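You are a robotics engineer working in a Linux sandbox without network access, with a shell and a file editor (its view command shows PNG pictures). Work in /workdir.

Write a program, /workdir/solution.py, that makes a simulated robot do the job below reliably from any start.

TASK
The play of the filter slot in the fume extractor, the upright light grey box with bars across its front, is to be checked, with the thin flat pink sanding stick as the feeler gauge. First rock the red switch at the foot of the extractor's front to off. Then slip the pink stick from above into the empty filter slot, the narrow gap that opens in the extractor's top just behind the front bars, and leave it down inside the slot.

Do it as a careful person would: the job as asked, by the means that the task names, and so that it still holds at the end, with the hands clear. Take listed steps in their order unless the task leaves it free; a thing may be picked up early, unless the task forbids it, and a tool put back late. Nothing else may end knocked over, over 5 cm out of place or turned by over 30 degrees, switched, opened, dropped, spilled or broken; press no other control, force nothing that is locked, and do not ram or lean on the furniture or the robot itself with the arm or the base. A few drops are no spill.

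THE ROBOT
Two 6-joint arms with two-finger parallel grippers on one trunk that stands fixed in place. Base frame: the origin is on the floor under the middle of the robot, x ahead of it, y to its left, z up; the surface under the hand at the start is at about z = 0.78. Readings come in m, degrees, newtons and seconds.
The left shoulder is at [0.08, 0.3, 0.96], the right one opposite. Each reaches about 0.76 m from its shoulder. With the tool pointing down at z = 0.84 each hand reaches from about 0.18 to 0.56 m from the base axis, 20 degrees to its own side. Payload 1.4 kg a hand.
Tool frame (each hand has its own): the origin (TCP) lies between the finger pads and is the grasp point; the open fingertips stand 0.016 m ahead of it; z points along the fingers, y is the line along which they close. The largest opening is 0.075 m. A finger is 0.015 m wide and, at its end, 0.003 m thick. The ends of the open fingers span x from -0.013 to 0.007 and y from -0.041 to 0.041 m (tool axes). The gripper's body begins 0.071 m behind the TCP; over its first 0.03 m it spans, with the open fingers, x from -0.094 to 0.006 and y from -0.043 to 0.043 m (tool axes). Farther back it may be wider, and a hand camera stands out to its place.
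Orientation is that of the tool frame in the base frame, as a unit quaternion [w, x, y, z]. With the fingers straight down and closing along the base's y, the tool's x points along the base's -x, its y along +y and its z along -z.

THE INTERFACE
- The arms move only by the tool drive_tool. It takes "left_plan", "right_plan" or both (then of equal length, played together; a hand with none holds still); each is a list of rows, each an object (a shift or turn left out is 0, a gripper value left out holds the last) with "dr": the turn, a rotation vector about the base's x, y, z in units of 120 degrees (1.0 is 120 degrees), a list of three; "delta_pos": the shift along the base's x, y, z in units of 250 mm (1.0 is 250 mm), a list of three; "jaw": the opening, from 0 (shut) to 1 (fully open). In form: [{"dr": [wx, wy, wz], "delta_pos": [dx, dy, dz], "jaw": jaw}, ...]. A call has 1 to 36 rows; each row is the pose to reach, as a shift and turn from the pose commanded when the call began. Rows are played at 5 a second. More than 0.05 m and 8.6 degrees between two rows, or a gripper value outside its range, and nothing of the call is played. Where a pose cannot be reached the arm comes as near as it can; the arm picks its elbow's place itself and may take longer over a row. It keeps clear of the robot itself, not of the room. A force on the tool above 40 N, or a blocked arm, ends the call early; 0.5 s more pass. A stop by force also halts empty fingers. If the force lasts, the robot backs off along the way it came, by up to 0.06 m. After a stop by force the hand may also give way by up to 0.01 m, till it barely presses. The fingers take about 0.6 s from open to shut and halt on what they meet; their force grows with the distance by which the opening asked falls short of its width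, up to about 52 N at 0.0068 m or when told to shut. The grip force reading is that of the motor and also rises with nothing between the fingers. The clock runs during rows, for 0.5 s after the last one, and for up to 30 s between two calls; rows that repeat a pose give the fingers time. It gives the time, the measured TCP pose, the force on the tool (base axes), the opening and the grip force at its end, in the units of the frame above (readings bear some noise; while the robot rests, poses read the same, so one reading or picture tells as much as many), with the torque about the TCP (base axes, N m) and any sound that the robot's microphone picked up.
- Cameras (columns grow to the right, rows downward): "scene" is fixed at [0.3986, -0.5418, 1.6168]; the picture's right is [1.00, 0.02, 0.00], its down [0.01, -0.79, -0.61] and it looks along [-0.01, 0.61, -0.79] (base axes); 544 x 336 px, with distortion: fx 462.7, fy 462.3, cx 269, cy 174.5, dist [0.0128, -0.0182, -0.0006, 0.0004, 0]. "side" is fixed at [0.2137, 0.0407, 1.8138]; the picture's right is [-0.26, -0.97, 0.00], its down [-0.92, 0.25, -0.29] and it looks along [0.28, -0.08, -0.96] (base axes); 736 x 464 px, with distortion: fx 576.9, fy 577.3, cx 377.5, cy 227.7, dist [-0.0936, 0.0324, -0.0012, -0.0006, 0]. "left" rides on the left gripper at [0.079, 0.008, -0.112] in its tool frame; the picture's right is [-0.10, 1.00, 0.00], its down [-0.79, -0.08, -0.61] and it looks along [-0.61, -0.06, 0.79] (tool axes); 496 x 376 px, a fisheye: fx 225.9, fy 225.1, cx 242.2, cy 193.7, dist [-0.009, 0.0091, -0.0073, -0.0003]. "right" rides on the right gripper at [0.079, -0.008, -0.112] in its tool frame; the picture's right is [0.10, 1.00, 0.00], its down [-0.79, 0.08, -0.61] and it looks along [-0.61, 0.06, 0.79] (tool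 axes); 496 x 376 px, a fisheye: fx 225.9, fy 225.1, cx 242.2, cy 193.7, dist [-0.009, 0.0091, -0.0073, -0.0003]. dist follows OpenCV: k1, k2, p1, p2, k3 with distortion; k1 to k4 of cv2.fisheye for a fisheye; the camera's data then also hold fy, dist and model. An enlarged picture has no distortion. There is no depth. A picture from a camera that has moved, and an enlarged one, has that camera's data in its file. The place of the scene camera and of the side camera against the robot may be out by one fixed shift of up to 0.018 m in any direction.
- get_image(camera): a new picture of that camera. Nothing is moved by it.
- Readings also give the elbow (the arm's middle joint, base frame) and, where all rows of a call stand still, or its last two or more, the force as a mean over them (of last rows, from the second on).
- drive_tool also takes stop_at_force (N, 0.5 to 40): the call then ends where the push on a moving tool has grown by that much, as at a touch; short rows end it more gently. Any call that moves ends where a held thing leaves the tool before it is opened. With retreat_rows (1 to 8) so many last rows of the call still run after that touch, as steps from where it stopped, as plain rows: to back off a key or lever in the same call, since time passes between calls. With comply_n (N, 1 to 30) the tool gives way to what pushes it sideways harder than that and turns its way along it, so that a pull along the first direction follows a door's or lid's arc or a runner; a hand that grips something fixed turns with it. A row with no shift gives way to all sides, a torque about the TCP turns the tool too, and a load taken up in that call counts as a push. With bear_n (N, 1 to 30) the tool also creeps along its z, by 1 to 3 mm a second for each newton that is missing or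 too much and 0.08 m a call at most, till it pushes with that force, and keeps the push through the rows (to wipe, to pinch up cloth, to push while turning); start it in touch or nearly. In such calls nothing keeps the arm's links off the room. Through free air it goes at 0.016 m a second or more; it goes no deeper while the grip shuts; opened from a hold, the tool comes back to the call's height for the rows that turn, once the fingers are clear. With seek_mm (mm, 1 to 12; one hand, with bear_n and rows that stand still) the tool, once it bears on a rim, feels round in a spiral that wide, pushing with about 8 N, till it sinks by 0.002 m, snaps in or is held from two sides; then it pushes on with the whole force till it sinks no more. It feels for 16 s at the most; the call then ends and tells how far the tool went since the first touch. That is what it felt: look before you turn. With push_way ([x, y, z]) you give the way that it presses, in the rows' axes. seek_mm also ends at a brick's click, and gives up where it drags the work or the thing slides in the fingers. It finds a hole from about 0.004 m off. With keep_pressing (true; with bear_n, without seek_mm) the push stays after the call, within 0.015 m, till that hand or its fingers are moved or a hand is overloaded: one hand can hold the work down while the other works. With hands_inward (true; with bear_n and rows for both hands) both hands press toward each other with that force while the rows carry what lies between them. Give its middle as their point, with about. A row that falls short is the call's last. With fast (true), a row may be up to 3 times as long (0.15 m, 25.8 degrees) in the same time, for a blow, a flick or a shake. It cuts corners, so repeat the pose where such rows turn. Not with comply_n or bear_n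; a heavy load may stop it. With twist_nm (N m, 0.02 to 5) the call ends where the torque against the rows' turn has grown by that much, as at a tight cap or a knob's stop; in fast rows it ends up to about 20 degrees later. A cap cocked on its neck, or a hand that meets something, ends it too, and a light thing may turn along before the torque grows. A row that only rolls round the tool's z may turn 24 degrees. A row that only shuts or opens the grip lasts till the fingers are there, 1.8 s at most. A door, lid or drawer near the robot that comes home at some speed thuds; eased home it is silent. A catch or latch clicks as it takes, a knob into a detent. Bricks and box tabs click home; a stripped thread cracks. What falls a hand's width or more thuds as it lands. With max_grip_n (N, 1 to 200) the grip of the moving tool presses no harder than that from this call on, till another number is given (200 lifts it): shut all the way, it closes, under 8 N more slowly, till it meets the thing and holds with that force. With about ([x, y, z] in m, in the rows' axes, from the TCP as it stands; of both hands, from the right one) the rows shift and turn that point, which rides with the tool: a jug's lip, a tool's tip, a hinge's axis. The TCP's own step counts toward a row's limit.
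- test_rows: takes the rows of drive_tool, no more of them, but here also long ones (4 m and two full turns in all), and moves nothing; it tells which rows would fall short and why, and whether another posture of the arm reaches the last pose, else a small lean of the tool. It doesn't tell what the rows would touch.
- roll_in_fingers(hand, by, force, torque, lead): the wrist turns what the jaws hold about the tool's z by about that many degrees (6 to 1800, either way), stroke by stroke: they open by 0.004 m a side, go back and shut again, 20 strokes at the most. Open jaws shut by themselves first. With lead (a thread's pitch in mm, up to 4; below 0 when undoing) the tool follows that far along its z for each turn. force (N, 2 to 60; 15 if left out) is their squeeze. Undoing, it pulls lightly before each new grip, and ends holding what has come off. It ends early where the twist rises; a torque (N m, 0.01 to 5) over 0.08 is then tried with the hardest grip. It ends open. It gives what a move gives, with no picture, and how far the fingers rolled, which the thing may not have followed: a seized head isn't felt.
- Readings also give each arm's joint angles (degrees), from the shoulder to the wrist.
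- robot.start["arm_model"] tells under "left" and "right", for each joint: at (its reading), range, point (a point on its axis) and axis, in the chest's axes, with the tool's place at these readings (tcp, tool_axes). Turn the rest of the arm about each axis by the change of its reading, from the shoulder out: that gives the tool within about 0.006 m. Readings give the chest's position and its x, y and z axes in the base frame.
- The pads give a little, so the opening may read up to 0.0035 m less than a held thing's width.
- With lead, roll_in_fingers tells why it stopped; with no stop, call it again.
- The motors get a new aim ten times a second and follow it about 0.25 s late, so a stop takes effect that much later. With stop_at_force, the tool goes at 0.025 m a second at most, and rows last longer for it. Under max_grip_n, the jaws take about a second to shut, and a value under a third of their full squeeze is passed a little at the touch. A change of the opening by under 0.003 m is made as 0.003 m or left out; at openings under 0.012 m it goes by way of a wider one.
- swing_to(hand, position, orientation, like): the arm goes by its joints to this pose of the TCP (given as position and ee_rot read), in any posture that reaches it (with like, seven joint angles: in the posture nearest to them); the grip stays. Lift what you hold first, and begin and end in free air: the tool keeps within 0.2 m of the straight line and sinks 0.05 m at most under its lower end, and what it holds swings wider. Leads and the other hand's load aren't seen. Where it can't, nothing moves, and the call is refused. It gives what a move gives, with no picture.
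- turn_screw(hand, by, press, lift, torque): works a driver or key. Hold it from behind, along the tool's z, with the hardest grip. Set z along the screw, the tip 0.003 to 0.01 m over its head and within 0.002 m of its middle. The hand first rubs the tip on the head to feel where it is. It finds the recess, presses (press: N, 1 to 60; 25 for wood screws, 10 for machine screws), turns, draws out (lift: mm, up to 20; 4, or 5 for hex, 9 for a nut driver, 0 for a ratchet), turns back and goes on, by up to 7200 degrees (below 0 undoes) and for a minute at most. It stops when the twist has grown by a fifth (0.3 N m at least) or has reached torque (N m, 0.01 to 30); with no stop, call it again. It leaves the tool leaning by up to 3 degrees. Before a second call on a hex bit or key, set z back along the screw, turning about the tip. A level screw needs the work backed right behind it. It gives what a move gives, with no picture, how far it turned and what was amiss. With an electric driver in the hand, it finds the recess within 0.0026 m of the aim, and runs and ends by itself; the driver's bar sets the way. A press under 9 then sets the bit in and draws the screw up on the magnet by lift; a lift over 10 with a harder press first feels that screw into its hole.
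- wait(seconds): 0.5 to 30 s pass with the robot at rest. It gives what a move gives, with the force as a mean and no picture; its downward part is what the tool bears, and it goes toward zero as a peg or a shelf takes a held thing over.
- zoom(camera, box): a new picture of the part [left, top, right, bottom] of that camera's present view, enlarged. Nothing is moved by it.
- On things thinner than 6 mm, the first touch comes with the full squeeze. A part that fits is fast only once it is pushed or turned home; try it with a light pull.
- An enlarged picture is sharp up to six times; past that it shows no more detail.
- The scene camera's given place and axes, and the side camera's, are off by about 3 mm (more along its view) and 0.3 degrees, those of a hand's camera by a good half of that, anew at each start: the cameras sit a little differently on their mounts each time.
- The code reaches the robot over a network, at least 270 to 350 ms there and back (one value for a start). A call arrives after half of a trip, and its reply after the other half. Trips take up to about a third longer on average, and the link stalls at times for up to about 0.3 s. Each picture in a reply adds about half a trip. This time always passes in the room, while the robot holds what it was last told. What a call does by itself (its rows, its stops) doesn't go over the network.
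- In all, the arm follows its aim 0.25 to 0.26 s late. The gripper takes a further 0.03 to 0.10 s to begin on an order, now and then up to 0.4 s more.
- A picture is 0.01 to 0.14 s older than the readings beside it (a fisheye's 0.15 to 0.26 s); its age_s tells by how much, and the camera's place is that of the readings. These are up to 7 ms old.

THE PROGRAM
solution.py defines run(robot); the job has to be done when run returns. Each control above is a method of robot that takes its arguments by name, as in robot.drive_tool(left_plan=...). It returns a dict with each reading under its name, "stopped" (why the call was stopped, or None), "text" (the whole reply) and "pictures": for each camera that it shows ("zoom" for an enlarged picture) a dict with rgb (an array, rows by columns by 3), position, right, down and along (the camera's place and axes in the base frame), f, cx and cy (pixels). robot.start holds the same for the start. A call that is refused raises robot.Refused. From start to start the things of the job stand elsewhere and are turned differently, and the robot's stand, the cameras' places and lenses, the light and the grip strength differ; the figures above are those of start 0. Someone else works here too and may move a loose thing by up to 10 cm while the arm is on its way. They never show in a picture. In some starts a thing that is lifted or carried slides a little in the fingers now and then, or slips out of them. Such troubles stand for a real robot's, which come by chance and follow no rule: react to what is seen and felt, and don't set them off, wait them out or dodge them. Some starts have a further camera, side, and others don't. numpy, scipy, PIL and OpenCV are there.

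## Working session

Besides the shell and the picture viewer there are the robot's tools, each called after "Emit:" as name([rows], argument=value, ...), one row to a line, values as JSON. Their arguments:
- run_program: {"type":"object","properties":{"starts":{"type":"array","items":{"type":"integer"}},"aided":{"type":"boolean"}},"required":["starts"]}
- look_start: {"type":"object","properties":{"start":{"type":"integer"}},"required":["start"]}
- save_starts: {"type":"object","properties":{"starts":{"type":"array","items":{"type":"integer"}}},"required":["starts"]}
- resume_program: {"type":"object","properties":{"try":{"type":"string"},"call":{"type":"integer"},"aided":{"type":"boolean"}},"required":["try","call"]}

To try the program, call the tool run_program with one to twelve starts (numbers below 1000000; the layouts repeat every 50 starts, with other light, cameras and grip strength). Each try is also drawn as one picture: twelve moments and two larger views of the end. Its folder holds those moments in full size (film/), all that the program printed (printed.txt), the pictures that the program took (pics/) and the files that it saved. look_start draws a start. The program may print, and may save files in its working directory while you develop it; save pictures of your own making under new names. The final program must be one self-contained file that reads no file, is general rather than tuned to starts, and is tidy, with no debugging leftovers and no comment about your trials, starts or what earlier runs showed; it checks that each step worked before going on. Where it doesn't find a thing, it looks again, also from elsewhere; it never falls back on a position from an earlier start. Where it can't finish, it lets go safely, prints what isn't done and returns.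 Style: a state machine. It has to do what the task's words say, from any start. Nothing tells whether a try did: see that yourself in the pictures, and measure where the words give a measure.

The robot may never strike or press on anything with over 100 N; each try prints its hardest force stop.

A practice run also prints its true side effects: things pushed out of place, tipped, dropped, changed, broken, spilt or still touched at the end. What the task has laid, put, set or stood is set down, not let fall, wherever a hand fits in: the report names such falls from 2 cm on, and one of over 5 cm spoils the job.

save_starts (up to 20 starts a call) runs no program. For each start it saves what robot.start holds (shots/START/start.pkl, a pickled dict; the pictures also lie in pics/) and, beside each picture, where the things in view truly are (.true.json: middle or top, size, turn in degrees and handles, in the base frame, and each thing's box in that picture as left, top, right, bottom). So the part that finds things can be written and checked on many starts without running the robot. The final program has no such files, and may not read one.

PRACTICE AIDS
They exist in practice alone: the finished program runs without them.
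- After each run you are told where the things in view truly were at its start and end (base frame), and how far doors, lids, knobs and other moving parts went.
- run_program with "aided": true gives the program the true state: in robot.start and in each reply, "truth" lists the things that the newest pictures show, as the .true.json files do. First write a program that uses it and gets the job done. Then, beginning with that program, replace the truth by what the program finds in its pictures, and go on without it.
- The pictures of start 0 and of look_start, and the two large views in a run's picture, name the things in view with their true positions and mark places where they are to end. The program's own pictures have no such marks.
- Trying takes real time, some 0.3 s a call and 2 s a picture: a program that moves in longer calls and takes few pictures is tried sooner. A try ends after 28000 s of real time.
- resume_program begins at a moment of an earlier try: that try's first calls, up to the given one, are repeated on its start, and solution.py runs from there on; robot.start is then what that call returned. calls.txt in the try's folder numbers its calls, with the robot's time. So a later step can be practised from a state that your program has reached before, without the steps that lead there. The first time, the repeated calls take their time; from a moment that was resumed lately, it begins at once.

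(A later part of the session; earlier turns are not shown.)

Emit:
run_program(starts=[30,31,32,33,34,35,36,37,38,39])

```text
start 30: the program ran to its end; ended at 203 s after 143 calls; force stops 0; side effects: none; picture: runs/019_start30/film.png
truly, at the start (base frame, m): extractor switch middle [0.477, -0.163, 0.803], turned to 12.0 degrees (shut -12.0, open 12.0); sanding stick middle [0.428, 0.202, 0.783], turned 134.0 degrees; extractor filter slot top [0.496, -0.094, 0.824], turned -87.0 degrees; airbrush needle stop middle [0.595, 0.295, 0.939], turned to 0.0 degrees (shut 0.0, open 270.0); fume extractor cord middle [0.576, -0.222, 0.807]; sanding stick middle [0.605, -0.274, 0.783], turned -90.0 degrees; airbrush holder middle [0.627, 0.315, 0.852], turned -90.0 degrees; fume extractor middle [0.524, -0.093, 0.882], turned -87.0 degrees; extractor rotor middle [0.537, -0.092, 0.899], turned to 0.1 degrees (shut 0.0, open 360.0); airbrush middle [0.641, 0.345, 0.908], turned -134.0 degrees; sanding stick middle [0.635, -0.27, 0.783], turned -92.0 degrees; airbrush trigger middle [0.655, 0.354, 0.919], turned to -0.0 degrees (shut 0.0, open 22.0); fume extractor plug middle [0.647, -0.161, 0.801], turned -83.0 degrees; pressure knob middle [0.695, -0.23, 0.916], turned to 150.0 degrees (shut 0.0, open 300.0); airbrush cup lid middle [0.68, 0.175, 0.785], turned -90.0 degrees; braided air hose middle [0.625, 0.074, 0.799]
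truly, at the end (base frame, m): extractor switch middle [0.477, -0.163, 0.802], turned to -12.0 degrees (shut -12.0, open 12.0); sanding stick middle [0.495, -0.075, 0.895], turned -88.0 degrees; extractor filter slot top [0.496, -0.094, 0.824], turned -87.0 degrees; airbrush needle stop middle [0.595, 0.295, 0.939], turned to 0.0 degrees (shut 0.0, open 270.0); airbrush middle [0.641, 0.345, 0.908], turned -134.0 degrees; fume extractor cord middle [0.576, -0.222, 0.807]; airbrush trigger middle [0.655, 0.354, 0.919], turned to -0.0 degrees (shut 0.0, open 22.0); extractor rotor middle [0.537, -0.092, 0.899], turned to 0.1 degrees (shut 0.0, open 360.0); fume extractor middle [0.524, -0.093, 0.882], turned -87.0 degrees; sanding stick middle [0.605, -0.274, 0.783], turned -90.0 degrees; airbrush holder middle [0.627, 0.315, 0.852], turned -90.0 degrees; sanding stick middle [0.635, -0.27, 0.783], turned -92.0 degrees
truly, parts that move: extractor switch turns from -12 (shut) to 12 (open) degrees: 12 at the start, -12 to 12 on the way, -12 at the end; airbrush needle stop turns from 0 (shut) to 270 (open) degrees: 0 at the start, 0 to 0 on the way, 0 at the end; extractor rotor turns from 0 (shut) to 360 (open) degrees: 0.1 at the start, 0.1 to 0.1 on the way, 0.1 at the end; airbrush trigger turns from 0 (shut) to 22 (open) degrees: -0 at the start, -0 to -0 on the way, -0 at the end; pressure knob turns from 0 (shut) to 300 (open) degrees: 150 at the start, 150 to 150 on the way, 150 at the end; tank drain lever turns from 0 (shut) to 90 (open) degrees: 0 at the start, 0 to 0 on the way, 0 at the end; compressor switch turns from -12 (shut) to 12 (open) degrees: 12 at the start, 12 to 12 on the way, 12 at the end
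Setback in bring_to_slot: the left hand has no clear way.

start 31: the program ran to its end; ended at 259 s after 162 calls; force stops 0; side effects: none; picture: runs/019_start31/film.png
truly, at the start (base frame, m): extractor switch middle [0.427, -0.163, 0.803], turned to 12.0 degrees (shut -12.0, open 12.0); sanding stick middle [0.426, 0.059, 0.783], turned 175.0 degrees; extractor filter slot top [0.446, -0.094, 0.824], turned -87.0 degrees; airbrush needle stop middle [0.545, 0.295, 0.939], turned to 0.0 degrees (shut 0.0, open 270.0); fume extractor cord middle [0.526, -0.222, 0.807]; sanding stick middle [0.555, -0.274, 0.783], turned -90.0 degrees; airbrush holder middle [0.577, 0.315, 0.852], turned -90.0 degrees; airbrush middle [0.591, 0.345, 0.908], turned -134.0 degrees; sanding stick middle [0.585, -0.27, 0.783], turned -92.0 degrees; fume extractor middle [0.474, -0.093, 0.882], turned -87.0 degrees; extractor rotor middle [0.487, -0.092, 0.899], turned to 0.1 degrees (shut 0.0, open 360.0); fume extractor plug middle [0.597, -0.161, 0.801], turned -83.0 degrees; pressure knob middle [0.645, -0.23, 0.916], turned to 150.0 degrees (shut 0.0, open 300.0); airbrush cup lid middle [0.63, 0.175, 0.785], turned -90.0 degrees; braided air hose middle [0.575, 0.074, 0.799]; tank drain lever middle [0.698, -0.308, 0.864], turned to 0.0 degrees (shut 0.0, open 90.0)
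truly, at the end (base frame, m): extractor switch middle [0.427, -0.163, 0.802], turned to -12.0 degrees (shut -12.0, open 12.0); sanding stick middle [0.444, -0.078, 0.895], turned -86.0 degrees; extractor filter slot top [0.446, -0.094, 0.824], turned -87.0 degrees; airbrush needle stop middle [0.545, 0.295, 0.939], turned to 0.0 degrees (shut 0.0, open 270.0); fume extractor cord middle [0.526, -0.222, 0.807]; extractor rotor middle [0.487, -0.092, 0.899], turned to 0.0 degrees (shut 0.0, open 360.0); airbrush middle [0.591, 0.345, 0.908], turned -134.0 degrees; airbrush trigger middle [0.605, 0.354, 0.919], turned to -0.0 degrees (shut 0.0, open 22.0); fume extractor middle [0.474, -0.093, 0.882], turned -87.0 degrees; sanding stick middle [0.555, -0.274, 0.783], turned -90.0 degrees; airbrush holder middle [0.577, 0.315, 0.852], turned -90.0 degrees; sanding stick middle [0.585, -0.27, 0.783], turned -92.0 degrees; pressure knob middle [0.645, -0.23, 0.916], turned to 150.0 degrees (shut 0.0, open 300.0); fume extractor plug middle [0.597, -0.161, 0.801], turned -83.0 degrees
truly, parts that move: extractor switch turns from -12 (shut) to 12 (open) degrees: 12 at the start, -12 to 12 on the way, -12 at the end; airbrush needle stop turns from 0 (shut) to 270 (open) degrees: 0 at the start, 0 to 0 on the way, 0 at the end; extractor rotor turns from 0 (shut) to 360 (open) degrees: 0.1 at the start, 0 to 0.1 on the way, 0 at the end; pressure knob turns from 0 (shut) to 300 (open) degrees: 150 at the start, 150 to 150 on the way, 150 at the end; tank drain lever turns from 0 (shut) to 90 (open) degrees: 0 at the start, 0 to 0 on the way, 0 at the end; compressor switch turns from -12 (shut) to 12 (open) degrees: 12 at the start, 12 to 12 on the way, 12 at the end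; airbrush trigger turns from 0 (shut) to 22 (open) degrees: -0 at the start, -0 to -0 on the way, -0 at the end

start 32: the program ran to its end; ended at 204 s after 136 calls; force stops 0; side effects: none; picture: runs/019_start32/film.png
truly, at the start (base frame, m): extractor switch middle [0.427, -0.163, 0.803], turned to 12.0 degrees (shut -12.0, open 12.0); sanding stick middle [0.408, 0.137, 0.783], turned -96.0 degrees; extractor filter slot top [0.446, -0.094, 0.824], turned -87.0 degrees; airbrush needle stop middle [0.545, 0.295, 0.939], turned to 0.0 degrees (shut 0.0, open 270.0); fume extractor cord middle [0.526, -0.222, 0.807]; sanding stick middle [0.555, -0.274, 0.783], turned -90.0 degrees; airbrush holder middle [0.577, 0.315, 0.852], turned -90.0 degrees; airbrush middle [0.591, 0.345, 0.908], turned -134.0 degrees; sanding stick middle [0.585, -0.27, 0.783], turned -92.0 degrees; fume extractor middle [0.474, -0.093, 0.882], turned -87.0 degrees; extractor rotor middle [0.487, -0.092, 0.899], turned to 0.1 degrees (shut 0.0, open 360.0); fume extractor plug middle [0.597, -0.161, 0.801], turned -83.0 degrees; pressure knob middle [0.645, -0.23, 0.916], turned to 150.0 degrees (shut 0.0, open 300.0); airbrush cup lid middle [0.63, 0.175, 0.785], turned -90.0 degrees; braided air hose middle [0.575, 0.074, 0.799]; tank drain lever middle [0.698, -0.308, 0.864], turned to 0.0 degrees (shut 0.0, open 90.0)
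truly, at the end (base frame, m): extractor switch middle [0.427, -0.163, 0.802], turned to -12.0 degrees (shut -12.0, open 12.0); sanding stick middle [0.446, -0.076, 0.895], turned -84.0 degrees; extractor filter slot top [0.446, -0.094, 0.824], turned -87.0 degrees; airbrush needle stop middle [0.545, 0.295, 0.939], turned to 0.0 degrees (shut 0.0, open 270.0); airbrush middle [0.591, 0.345, 0.908], turned -134.0 degrees; airbrush trigger middle [0.605, 0.354, 0.919], turned to -0.0 degrees (shut 0.0, open 22.0); fume extractor cord middle [0.526, -0.222, 0.807]; extractor rotor middle [0.487, -0.092, 0.899], turned to 0.1 degrees (shut 0.0, open 360.0); sanding stick middle [0.555, -0.274, 0.783], turned -90.0 degrees; fume extractor middle [0.474, -0.093, 0.882], turned -87.0 degrees; airbrush holder middle [0.577, 0.315, 0.852], turned -90.0 degrees; sanding stick middle [0.585, -0.27, 0.783], turned -92.0 degrees; pressure knob middle [0.645, -0.23, 0.916], turned to 150.0 degrees (shut 0.0, open 300.0); fume extractor plug middle [0.597, -0.161, 0.801], turned -83.0 degrees; model stowage box middle [0.56, 0.6, 0.79], turned -80.0 degrees; toothpick with putty middle [0.649, 0.411, 0.783], turned 59.0 degrees
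truly, parts that move: extractor switch turns from -12 (shut) to 12 (open) degrees: 12 at the start, -12 to 12 on the way, -12 at the end; airbrush needle stop turns from 0 (shut) to 270 (open) degrees: 0 at the start, 0 to 0 on the way, 0 at the end; extractor rotor turns from 0 (shut) to 360 (open) degrees: 0.1 at the start, 0.1 to 0.1 on the way, 0.1 at the end; pressure knob turns from 0 (shut) to 300 (open) degrees: 150 at the start, 150 to 150 on the way, 150 at the end; tank drain lever turns from 0 (shut) to 90 (open) degrees: 0 at the start, 0 to 0 on the way, 0 at the end; compressor switch turns from -12 (shut) to 12 (open) degrees: 12 at the start, 12 to 12 on the way, 12 at the end; airbrush trigger turns from 0 (shut) to 22 (open) degrees: -0 at the start, -0 to -0 on the way, -0 at the end

start 33: the program ran to its end; ended at 214 s after 142 calls; force stops 0; side effects: none; picture: runs/019_start33/film.png
truly, at the start (base frame, m): extractor switch middle [0.477, -0.163, 0.803], turned to 12.0 degrees (shut -12.0, open 12.0); sanding stick middle [0.484, 0.205, 0.783], turned 152.0 degrees; extractor filter slot top [0.496, -0.094, 0.824], turned -87.0 degrees; airbrush needle stop middle [0.595, 0.295, 0.939], turned to 0.0 degrees (shut 0.0, open 270.0); fume extractor cord middle [0.576, -0.222, 0.807]; sanding stick middle [0.605, -0.274, 0.783], turned -90.0 degrees; airbrush holder middle [0.627, 0.315, 0.852], turned -90.0 degrees; fume extractor middle [0.524, -0.093, 0.882], turned -87.0 degrees; extractor rotor middle [0.537, -0.092, 0.899], turned to 0.1 degrees (shut 0.0, open 360.0); airbrush middle [0.641, 0.345, 0.908], turned -134.0 degrees; sanding stick middle [0.635, -0.27, 0.783], turned -92.0 degrees;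 fume extractor plug middle [0.647, -0.161, 0.801], turned -83.0 degrees; pressure knob middle [0.695, -0.23, 0.916], turned to 150.0 degrees (shut 0.0, open 300.0); airbrush cup lid middle [0.68, 0.175, 0.785], turned -90.0 degrees; braided air hose middle [0.625, 0.074, 0.799]; toothpick with putty middle [0.699, 0.411, 0.783], turned 59.0 degrees
truly, at the end (base frame, m): extractor switch middle [0.477, -0.163, 0.802], turned to -12.0 degrees (shut -12.0, open 12.0); sanding stick middle [0.491, -0.062, 0.895], turned 94.0 degrees; extractor filter slot top [0.496, -0.094, 0.824], turned -87.0 degrees; airbrush needle stop middle [0.595, 0.295, 0.939], turned to 0.0 degrees (shut 0.0, open 270.0); extractor rotor middle [0.537, -0.092, 0.899], turned to 0.0 degrees (shut 0.0, open 360.0); fume extractor cord middle [0.576, -0.222, 0.807]; fume extractor middle [0.524, -0.093, 0.882], turned -87.0 degrees; airbrush middle [0.641, 0.345, 0.908], turned -134.0 degrees; airbrush trigger middle [0.655, 0.354, 0.919], turned to -0.0 degrees (shut 0.0, open 22.0); sanding stick middle [0.605, -0.274, 0.783], turned -90.0 degrees; airbrush holder middle [0.627, 0.315, 0.852], turned -90.0 degrees
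truly, parts that move: extractor switch turns from -12 (shut) to 12 (open) degrees: 12 at the start, -12 to 12 on the way, -12 at the end; airbrush needle stop turns from 0 (shut) to 270 (open) degrees: 0 at the start, 0 to 0 on the way, 0 at the end; extractor rotor turns from 0 (shut) to 360 (open) degrees: 0.1 at the start, 0 to 0.1 on the way, 0 at the end; pressure knob turns from 0 (shut) to 300 (open) degrees: 150 at the start, 150 to 150 on the way, 150 at the end; tank drain lever turns from 0 (shut) to 90 (open) degrees: 0 at the start, 0 to 0 on the way, 0 at the end; compressor switch turns from -12 (shut) to 12 (open) degrees: 12 at the start, 12 to 12 on the way, 12 at the end; airbrush trigger turns from 0 (shut) to 22 (open) degrees: -0 at the start, -0 to -0 on the way, -0 at the end

start 34: the program ran to its end; ended at 153 s after 107 calls; force stops 0; side effects: none; picture: runs/019_start34/film.png
truly, at the start (base frame, m): extractor switch middle [0.527, -0.163, 0.803], turned to 12.0 degrees (shut -12.0, open 12.0); sanding stick middle [0.476, 0.09, 0.783], turned 63.0 degrees; extractor filter slot top [0.546, -0.094, 0.824], turned -87.0 degrees; airbrush needle stop middle [0.645, 0.295, 0.939], turned to 0.0 degrees (shut 0.0, open 270.0); fume extractor cord middle [0.626, -0.222, 0.807]; sanding stick middle [0.655, -0.274, 0.783], turned -90.0 degrees; fume extractor middle [0.574, -0.093, 0.882], turned -87.0 degrees; extractor rotor middle [0.587, -0.092, 0.899], turned to 0.1 degrees (shut 0.0, open 360.0); airbrush holder middle [0.677, 0.315, 0.852], turned -90.0 degrees; sanding stick middle [0.685, -0.27, 0.783], turned -92.0 degrees; airbrush middle [0.691, 0.345, 0.908], turned -134.0 degrees; airbrush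 trigger middle [0.705, 0.354, 0.919], turned to -0.0 degrees (shut 0.0, open 22.0); fume extractor plug middle [0.697, -0.161, 0.801], turned -83.0 degrees; pressure knob middle [0.745, -0.23, 0.916], turned to 150.0 degrees (shut 0.0, open 300.0); braided air hose middle [0.675, 0.074, 0.799]; airbrush cup lid middle [0.73, 0.175, 0.785], turned -90.0 degrees
truly, at the end (base frame, m): extractor switch middle [0.527, -0.163, 0.802], turned to -12.0 degrees (shut -12.0, open 12.0); sanding stick middle [0.544, -0.063, 0.895], turned -97.0 degrees; extractor filter slot top [0.546, -0.094, 0.824], turned -87.0 degrees; airbrush needle stop middle [0.645, 0.295, 0.939], turned to 0.0 degrees (shut 0.0, open 270.0); extractor rotor middle [0.587, -0.092, 0.899], turned to 0.0 degrees (shut 0.0, open 360.0); fume extractor cord middle [0.626, -0.222, 0.807]; fume extractor middle [0.574, -0.093, 0.882], turned -87.0 degrees
truly, parts that move: extractor switch turns from -12 (shut) to 12 (open) degrees: 12 at the start, -12 to 12 on the way, -12 at the end; airbrush needle stop turns from 0 (shut) to 270 (open) degrees: 0 at the start, 0 to 0 on the way, 0 at the end; extractor rotor turns from 0 (shut) to 360 (open) degrees: 0.1 at the start, 0 to 0.1 on the way, 0 at the end; airbrush trigger turns from 0 (shut) to 22 (open) degrees: -0 at the start, -0 to -0 on the way, -0 at the end; pressure knob turns from 0 (shut) to 300 (open) degrees: 150 at the start, 150 to 150 on the way, 150 at the end; tank drain lever turns from 0 (shut) to 90 (open) degrees: 0 at the start, 0 to 0 on the way, 0 at the end; compressor switch turns from -12 (shut) to 12 (open) degrees: 12 at the start, 12 to 12 on the way, 12 at the end

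start 35: the program ran to its end; ended at 204 s after 141 calls; force stops 0; side effects: none; picture: runs/019_start35/film.png
truly, at the start (base frame, m): extractor switch middle [0.477, -0.213, 0.803], turned to 12.0 degrees (shut -12.0, open 12.0); sanding stick middle [0.426, 0.168, 0.783], turned -14.0 degrees; extractor filter slot top [0.496, -0.144, 0.824], turned -87.0 degrees; airbrush needle stop middle [0.595, 0.245, 0.939], turned to 0.0 degrees (shut 0.0, open 270.0); airbrush holder middle [0.627, 0.265, 0.852], turned -90.0 degrees; airbrush middle [0.641, 0.295, 0.908], turned -134.0 degrees; fume extractor middle [0.524, -0.143, 0.882], turned -87.0 degrees; extractor rotor middle [0.537, -0.142, 0.899], turned to 0.1 degrees (shut 0.0, open 360.0); fume extractor cord middle [0.576, -0.272, 0.807]; sanding stick middle [0.605, -0.324, 0.783], turned -90.0 degrees; model stowage box middle [0.61, 0.55, 0.79], turned -80.0 degrees; sanding stick middle [0.635, -0.32, 0.783], turned -92.0 degrees; airbrush cup lid middle [0.68, 0.125, 0.785], turned -90.0 degrees; fume extractor plug middle [0.647, -0.211, 0.801], turned -83.0 degrees; braided air hose middle [0.625, 0.024, 0.799]; spring cover plate middle [0.732, 0.121, 0.844], turned -90.0 degrees
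truly, at the end (base frame, m): extractor switch middle [0.477, -0.213, 0.802], turned to -12.0 degrees (shut -12.0, open 12.0); sanding stick middle [0.496, -0.108, 0.895], turned -88.0 degrees; extractor filter slot top [0.496, -0.144, 0.824], turned -87.0 degrees; extractor rotor middle [0.538, -0.142, 0.899], turned to 0.0 degrees (shut 0.0, open 360.0); airbrush needle stop middle [0.595, 0.245, 0.939], turned to 0.0 degrees (shut 0.0, open 270.0); fume extractor middle [0.524, -0.143, 0.882], turned -87.0 degrees; fume extractor cord middle [0.576, -0.272, 0.807]; airbrush middle [0.641, 0.295, 0.908], turned -134.0 degrees; sanding stick middle [0.605, -0.324, 0.783], turned -90.0 degrees; airbrush trigger middle [0.655, 0.304, 0.919], turned to -0.0 degrees (shut 0.0, open 22.0); airbrush holder middle [0.627, 0.265, 0.852], turned -90.0 degrees; sanding stick middle [0.635, -0.32, 0.783], turned -92.0 degrees; model stowage box middle [0.61, 0.55, 0.79], turned -80.0 degrees; pressure knob middle [0.695, -0.28, 0.916], turned to 150.0 degrees (shut 0.0, open 300.0)
truly, parts that move: extractor switch turns from -12 (shut) to 12 (open) degrees: 12 at the start, -12 to 12 on the way, -12 at the end; airbrush needle stop turns from 0 (shut) to 270 (open) degrees: 0 at the start, 0 to 0 on the way, 0 at the end; extractor rotor turns from 0 (shut) to 360 (open) degrees: 0.1 at the start, 0 to 0.1 on the way, 0 at the end; pressure knob turns from 0 (shut) to 300 (open) degrees: 150 at the start, 150 to 150 on the way, 150 at the end; tank drain lever turns from 0 (shut) to 90 (open) degrees: 0 at the start, 0 to 0 on the way, 0 at the end; airbrush trigger turns from 0 (shut) to 22 (open) degrees: -0 at the start, -0 to -0 on the way, -0 at the end; compressor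 switch turns from -12 (shut) to 12 (open) degrees: 12 at the start, 12 to 12 on the way, 12 at the end

start 36: the program ran to its end; ended at 203 s after 139 calls; force stops 0; side effects: none; picture: runs/019_start36/film.png
truly, at the start (base frame, m): extractor switch middle [0.427, -0.163, 0.803], turned to 12.0 degrees (shut -12.0, open 12.0); sanding stick middle [0.375, 0.181, 0.783], turned -61.0 degrees; extractor filter slot top [0.446, -0.094, 0.824], turned -87.0 degrees; fume extractor cord middle [0.526, -0.222, 0.807]; sanding stick middle [0.555, -0.274, 0.783], turned -90.0 degrees; airbrush holder middle [0.577, 0.315, 0.852], turned -90.0 degrees; airbrush middle [0.591, 0.345, 0.908], turned -134.0 degrees; sanding stick middle [0.585, -0.27, 0.783], turned -92.0 degrees; fume extractor middle [0.474, -0.093, 0.882], turned -87.0 degrees; extractor rotor middle [0.487, -0.092, 0.899], turned to 0.1 degrees (shut 0.0, open 360.0); fume extractor plug middle [0.597, -0.161, 0.801], turned -83.0 degrees; pressure knob middle [0.645, -0.23, 0.916], turned to 150.0 degrees (shut 0.0, open 300.0); airbrush cup lid middle [0.63, 0.175, 0.785], turned -90.0 degrees; braided air hose middle [0.575, 0.074, 0.799]; tank drain lever middle [0.698, -0.308, 0.864], turned to 0.0 degrees (shut 0.0, open 90.0); spring cover plate middle [0.682, 0.171, 0.844], turned -90.0 degrees
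truly, at the end (base frame, m): extractor switch middle [0.427, -0.163, 0.802], turned to -12.0 degrees (shut -12.0, open 12.0); sanding stick middle [0.449, -0.077, 0.895], turned 93.0 degrees; extractor filter slot top [0.446, -0.094, 0.824], turned -87.0 degrees; airbrush needle stop middle [0.545, 0.295, 0.939], turned to 0.0 degrees (shut 0.0, open 270.0); fume extractor cord middle [0.526, -0.222, 0.807]; extractor rotor middle [0.487, -0.092, 0.899], turned to 0.0 degrees (shut 0.0, open 360.0); airbrush middle [0.591, 0.345, 0.908], turned -134.0 degrees; airbrush trigger middle [0.605, 0.354, 0.919], turned to -0.0 degrees (shut 0.0, open 22.0); fume extractor middle [0.474, -0.093, 0.882], turned -87.0 degrees; sanding stick middle [0.555, -0.274, 0.783], turned -90.0 degrees; airbrush holder middle [0.577, 0.315, 0.852], turned -90.0 degrees; sanding stick middle [0.585, -0.27, 0.783], turned -92.0 degrees; pressure knob middle [0.645, -0.23, 0.916], turned to 150.0 degrees (shut 0.0, open 300.0); fume extractor plug middle [0.597, -0.161, 0.801], turned -83.0 degrees
truly, parts that move: extractor switch turns from -12 (shut) to 12 (open) degrees: 12 at the start, -12 to 12 on the way, -12 at the end; extractor rotor turns from 0 (shut) to 360 (open) degrees: 0.1 at the start, 0 to 0.1 on the way, 0 at the end; pressure knob turns from 0 (shut) to 300 (open) degrees: 150 at the start, 150 to 150 on the way, 150 at the end; tank drain lever turns from 0 (shut) to 90 (open) degrees: 0 at the start, 0 to 0 on the way, 0 at the end; compressor switch turns from -12 (shut) to 12 (open) degrees: 12 at the start, 12 to 12 on the way, 12 at the end; airbrush needle stop turns from 0 (shut) to 270 (open) degrees: 0 at the start, 0 to 0 on the way, 0 at the end;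 airbrush trigger turns from 0 (shut) to 22 (open) degrees: -0 at the start, -0 to -0 on the way, -0 at the end

start 37: the program ran to its end; ended at 208 s after 139 calls; force stops 0; side effects: none; picture: runs/019_start37/film.png
truly, at the start (base frame, m): extractor switch middle [0.477, -0.163, 0.803], turned to 12.0 degrees (shut -12.0, open 12.0); sanding stick middle [0.436, 0.144, 0.783], turned -11.0 degrees; extractor filter slot top [0.496, -0.094, 0.824], turned -87.0 degrees; fume extractor cord middle [0.576, -0.222, 0.807]; sanding stick middle [0.605, -0.274, 0.783], turned -90.0 degrees; airbrush holder middle [0.627, 0.315, 0.852], turned -90.0 degrees; fume extractor middle [0.524, -0.093, 0.882], turned -87.0 degrees; extractor rotor middle [0.537, -0.092, 0.899], turned to 0.1 degrees (shut 0.0, open 360.0); airbrush middle [0.641, 0.345, 0.908], turned -134.0 degrees; sanding stick middle [0.635, -0.27, 0.783], turned -92.0 degrees; airbrush trigger middle [0.655, 0.354, 0.919], turned to -0.0 degrees (shut 0.0, open 22.0); fume extractor plug middle [0.647, -0.161, 0.801], turned -83.0 degrees; pressure knob middle [0.695, -0.23, 0.916], turned to 150.0 degrees (shut 0.0, open 300.0); airbrush cup lid middle [0.68, 0.175, 0.785], turned -90.0 degrees; braided air hose middle [0.625, 0.074, 0.799]; toothpick with putty middle [0.699, 0.411, 0.783], turned 59.0 degrees
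truly, at the end (base frame, m): extractor switch middle [0.477, -0.163, 0.802], turned to -12.0 degrees (shut -12.0, open 12.0); sanding stick middle [0.497, -0.072, 0.895], turned -89.0 degrees; extractor filter slot top [0.496, -0.094, 0.824], turned -87.0 degrees; airbrush needle stop middle [0.595, 0.295, 0.939], turned to 0.0 degrees (shut 0.0, open 270.0); fume extractor cord middle [0.576, -0.222, 0.807]; extractor rotor middle [0.537, -0.092, 0.899], turned to 0.1 degrees (shut 0.0, open 360.0); airbrush middle [0.641, 0.345, 0.908], turned -134.0 degrees; airbrush trigger middle [0.655, 0.354, 0.919], turned to -0.0 degrees (shut 0.0, open 22.0); fume extractor middle [0.524, -0.093, 0.882], turned -87.0 degrees; sanding stick middle [0.605, -0.274, 0.783], turned -90.0 degrees; airbrush holder middle [0.627, 0.315, 0.852], turned -90.0 degrees; sanding stick middle [0.635, -0.27, 0.783], turned -92.0 degrees
truly, parts that move: extractor switch turns from -12 (shut) to 12 (open) degrees: 12 at the start, -12 to 12 on the way, -12 at the end; extractor rotor turns from 0 (shut) to 360 (open) degrees: 0.1 at the start, 0.1 to 0.1 on the way, 0.1 at the end; airbrush trigger turns from 0 (shut) to 22 (open) degrees: -0 at the start, -0 to -0 on the way, -0 at the end; pressure knob turns from 0 (shut) to 300 (open) degrees: 150 at the start, 150 to 150 on the way, 150 at the end; tank drain lever turns from 0 (shut) to 90 (open) degrees: 0 at the start, 0 to 0 on the way, 0 at the end; compressor switch turns from -12 (shut) to 12 (open) degrees: 12 at the start, 12 to 12 on the way, 12 at the end; airbrush needle stop turns from 0 (shut) to 270 (open) degrees: 0 at the start, 0 to 0 on the way, 0 at the end

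start 38: the program ran to its end; ended at 213 s after 134 calls; force stops 0; side effects: none; picture: runs/019_start38/film.png
truly, at the start (base frame, m): extractor switch middle [0.427, -0.213, 0.803], turned to 12.0 degrees (shut -12.0, open 12.0); sanding stick middle [0.374, 0.042, 0.783], turned -54.0 degrees; extractor filter slot top [0.446, -0.144, 0.824], turned -87.0 degrees; airbrush needle stop middle [0.545, 0.245, 0.939], turned to 0.0 degrees (shut 0.0, open 270.0); airbrush holder middle [0.577, 0.265, 0.852], turned -90.0 degrees; airbrush middle [0.591, 0.295, 0.908], turned -134.0 degrees; fume extractor cord middle [0.526, -0.272, 0.807]; fume extractor middle [0.474, -0.143, 0.882], turned -87.0 degrees; extractor rotor middle [0.487, -0.142, 0.899], turned to 0.1 degrees (shut 0.0, open 360.0); sanding stick middle [0.555, -0.324, 0.783], turned -90.0 degrees; toothpick with putty middle [0.649, 0.361, 0.783], turned 59.0 degrees; sanding stick middle [0.585, -0.32, 0.783], turned -92.0 degrees; airbrush cup lid middle [0.63, 0.125, 0.785], turned -90.0 degrees; fume extractor plug middle [0.597, -0.211, 0.801], turned -83.0 degrees; model stowage box middle [0.56, 0.55, 0.79], turned -80.0 degrees; braided air hose middle [0.575, 0.024, 0.799]
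truly, at the end (base frame, m): extractor switch middle [0.427, -0.213, 0.802], turned to -12.0 degrees (shut -12.0, open 12.0); sanding stick middle [0.442, -0.093, 0.895], turned -177.0 degrees; extractor filter slot top [0.446, -0.144, 0.824], turned -87.0 degrees; airbrush needle stop middle [0.545, 0.245, 0.939], turned to 0.0 degrees (shut 0.0, open 270.0); extractor rotor middle [0.487, -0.142, 0.899], turned to 0.0 degrees (shut 0.0, open 360.0); fume extractor cord middle [0.526, -0.272, 0.807]; fume extractor middle [0.474, -0.143, 0.882], turned -87.0 degrees; airbrush middle [0.591, 0.295, 0.908], turned -134.0 degrees; sanding stick middle [0.555, -0.324, 0.783], turned -90.0 degrees; sanding stick middle [0.585, -0.32, 0.783], turned -92.0 degrees; airbrush holder middle [0.577, 0.265, 0.852], turned -90.0 degrees; pressure knob middle [0.645, -0.28, 0.916], turned to 150.0 degrees (shut 0.0, open 300.0); model stowage box middle [0.56, 0.55, 0.79], turned -80.0 degrees; fume extractor plug middle [0.597, -0.211, 0.801], turned -83.0 degrees; long side armour plate middle [0.553, 0.619, 0.782], turned -84.0 degrees
truly, parts that move: extractor switch turns from -12 (shut) to 12 (open) degrees: 12 at the start, -12 to 12 on the way, -12 at the end; airbrush needle stop turns from 0 (shut) to 270 (open) degrees: 0 at the start, 0 to 0 on the way, 0 at the end; extractor rotor turns from 0 (shut) to 360 (open) degrees: 0.1 at the start, 0 to 0.1 on the way, 0 at the end; pressure knob turns from 0 (shut) to 300 (open) degrees: 150 at the start, 150 to 150 on the way, 150 at the end; tank drain lever turns from 0 (shut) to 90 (open) degrees: 0 at the start, 0 to 0 on the way, 0 at the end; compressor switch turns from -12 (shut) to 12 (open) degrees: 12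 at the start, 12 to 12 on the way, 12 at the end; airbrush trigger turns from 0 (shut) to 22 (open) degrees: -0 at the start, -0 to -0 on the way, -0 at the end

start 39: the program ran to its end; ended at 215 s after 138 calls; force stops 0; side effects: none; picture: runs/019_start39/film.png
truly, at the start (base frame, m): extractor switch middle [0.527, -0.163, 0.803], turned to 12.0 degrees (shut -12.0, open 12.0); sanding stick middle [0.496, 0.203, 0.783], turned -2.0 degrees; extractor filter slot top [0.546, -0.094, 0.824], turned -87.0 degrees; airbrush needle stop middle [0.645, 0.295, 0.939], turned to 0.0 degrees (shut 0.0, open 270.0); fume extractor cord middle [0.626, -0.222, 0.807]; fume extractor middle [0.574, -0.093, 0.882], turned -87.0 degrees; sanding stick middle [0.655, -0.274, 0.783], turned -90.0 degrees; extractor rotor middle [0.587, -0.092, 0.899], turned to 0.1 degrees (shut 0.0, open 360.0); airbrush holder middle [0.677, 0.315, 0.852], turned -90.0 degrees; airbrush middle [0.691, 0.345, 0.908], turned -134.0 degrees; sanding stick middle [0.685, -0.27, 0.783], turned -92.0 degrees; airbrush trigger middle [0.705, 0.354, 0.919], turned to -0.0 degrees (shut 0.0, open 22.0); fume extractor plug middle [0.697, -0.161, 0.801], turned -83.0 degrees; pressure knob middle [0.745, -0.23, 0.916], turned to 150.0 degrees (shut 0.0, open 300.0); braided air hose middle [0.675, 0.074, 0.799]; airbrush cup lid middle [0.73, 0.175, 0.785], turned -90.0 degrees
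truly, at the end (base frame, m): extractor switch middle [0.527, -0.163, 0.802], turned to -12.0 degrees (shut -12.0, open 12.0); sanding stick middle [0.543, -0.046, 0.895], turned -88.0 degrees; extractor filter slot top [0.546, -0.094, 0.824], turned -87.0 degrees; airbrush needle stop middle [0.645, 0.295, 0.939], turned to 0.0 degrees (shut 0.0, open 270.0); extractor rotor middle [0.587, -0.092, 0.899], turned to 0.1 degrees (shut 0.0, open 360.0); fume extractor cord middle [0.626, -0.222, 0.807]; fume extractor middle [0.574, -0.093, 0.882], turned -87.0 degrees
truly, parts that move: extractor switch turns from -12 (shut) to 12 (open) degrees: 12 at the start, -12 to 12 on the way, -12 at the end; airbrush needle stop turns from 0 (shut) to 270 (open) degrees: 0 at the start, 0 to 0 on the way, 0 at the end; extractor rotor turns from 0 (shut) to 360 (open) degrees: 0.1 at the start, 0.1 to 0.1 on the way, 0.1 at the end; airbrush trigger turns from 0 (shut) to 22 (open) degrees: -0 at the start, -0 to -0 on the way, -0 at the end; pressure knob turns from 0 (shut) to 300 (open) degrees: 150 at the start, 150 to 150 on the way, 150 at the end; tank drain lever turns from 0 (shut) to 90 (open) degrees: 0 at the start, 0 to 0 on the way, 0 at the end; compressor switch turns from -12 (shut) to 12 (open) degrees: 12 at the start, 12 to 12 on the way, 12 at the end
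```

```bash
cd /workdir && cp solution.py old/solution_019.py && grep -H . runs/019_*/printed.txt; ls runs/019_start30 runs/019_start30/film; cut -c1-150 runs/019_start30/calls.txt | sed -n 1,8p
```

```text
runs/019_start30/printed.txt:Setback in bring_to_slot: the left hand has no clear way.
runs/019_start30:
calls.txt
film
film.png
pics
printed.txt
solution.py

runs/019_start30/film:
00_0s.png
01_20s.png
02_32s.png
03_52s.png
04_69s.png
05_80s.png
06_98s.png
07_110s.png
08_133s.png
09_157s.png
10_174s.png
11_203s.png
1 2.2 s drive_tool
2 4.4 s drive_tool
3 7.3 s drive_tool
4 7.6 s get_image
5 14.2 s drive_tool
6 14.5 s get_image
7 16.8 s drive_tool
8 17.1 s get_image
```

View /workdir/runs/019_start30/film.png

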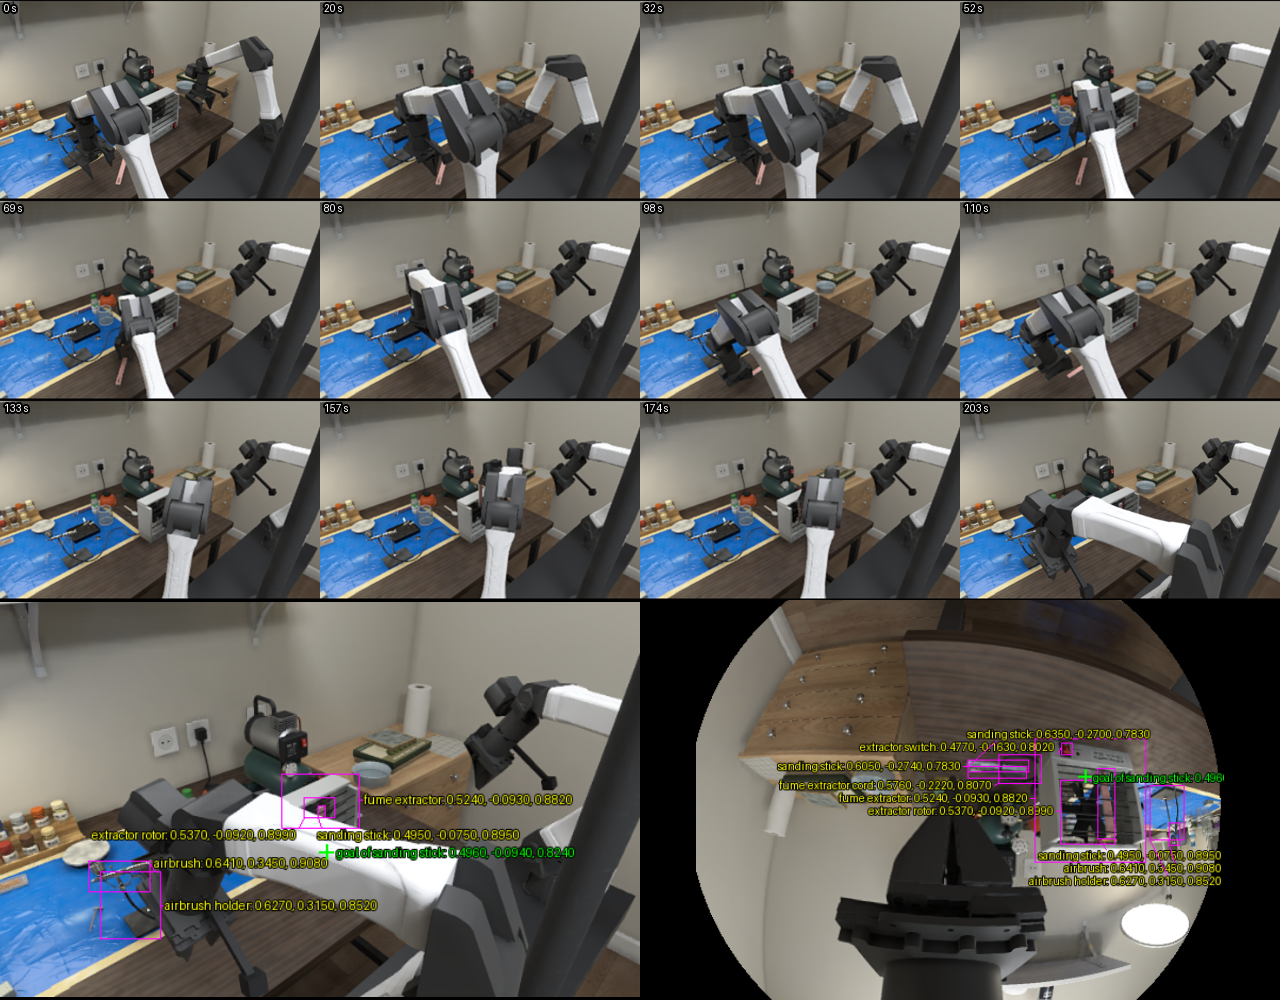

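View /workdir/runs/019_start38/film.png

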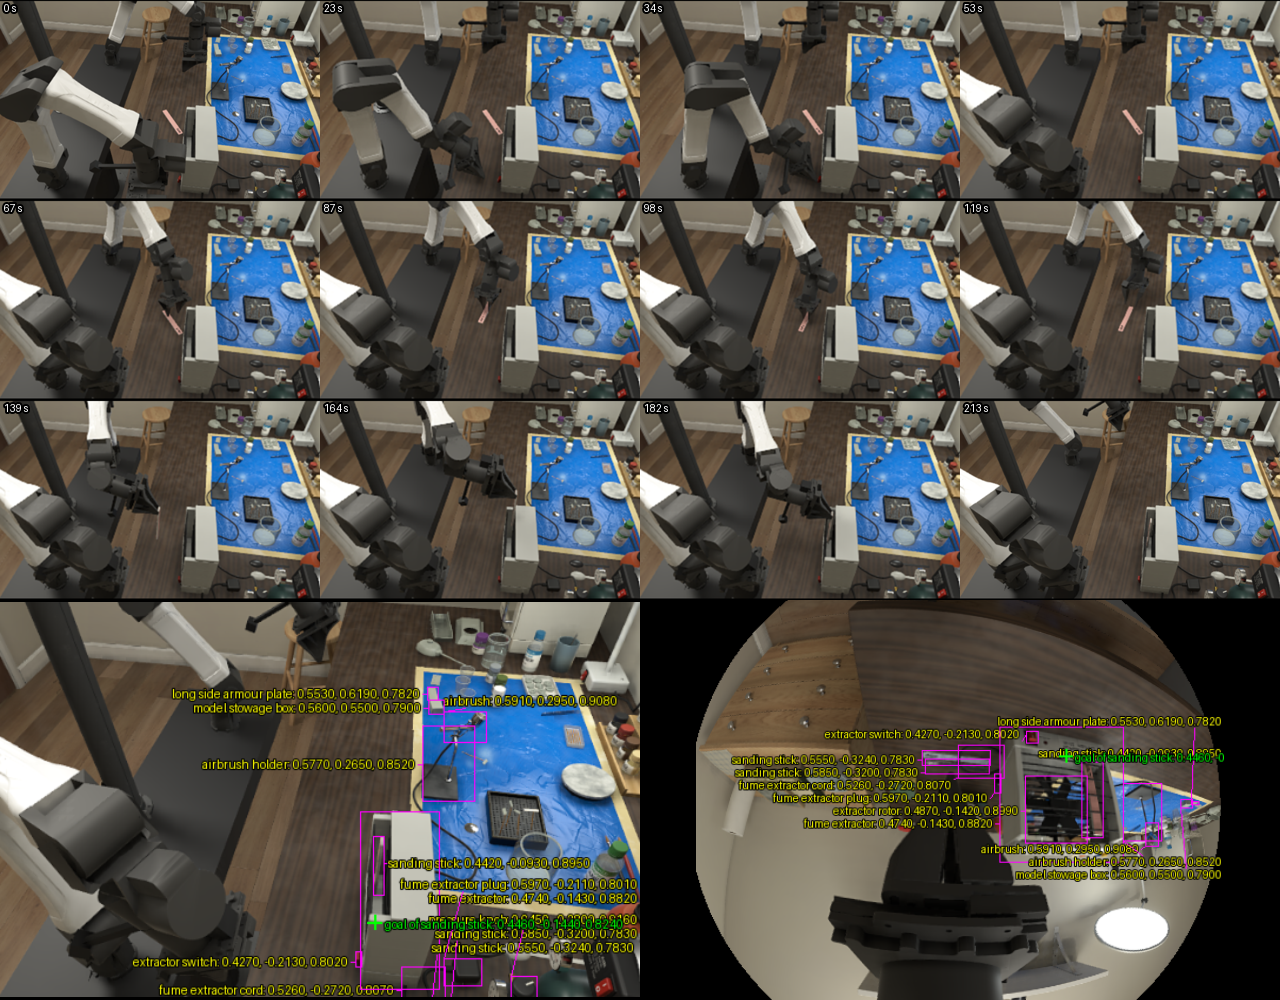

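```bash
cd /workdir && cat > ends.py <<'E'
import sys,glob
from PIL import Image,ImageDraw
run=sys.argv[1];ds=sorted(glob.glob(f'runs/{run}_start*'))
W,H=320,300
S=Image.new('RGB',(W*5,H*((len(ds)+4)//5)))
for i,d in enumerate(ds):
    z=sorted(glob.glob(d+'/pics/*zoom*.png'))
    im=Image.open(z[-2]).convert('RGB');im.thumbnail((W,H))
    ImageDraw.Draw(im).text((3,3),d.split('_')[-1],fill=(255,255,0))
    S.paste(im,(W*(i%5),H*(i//5)))
S.save('v/ends.png')
E
python3 ends.py 019
```

```text
(no output)
```

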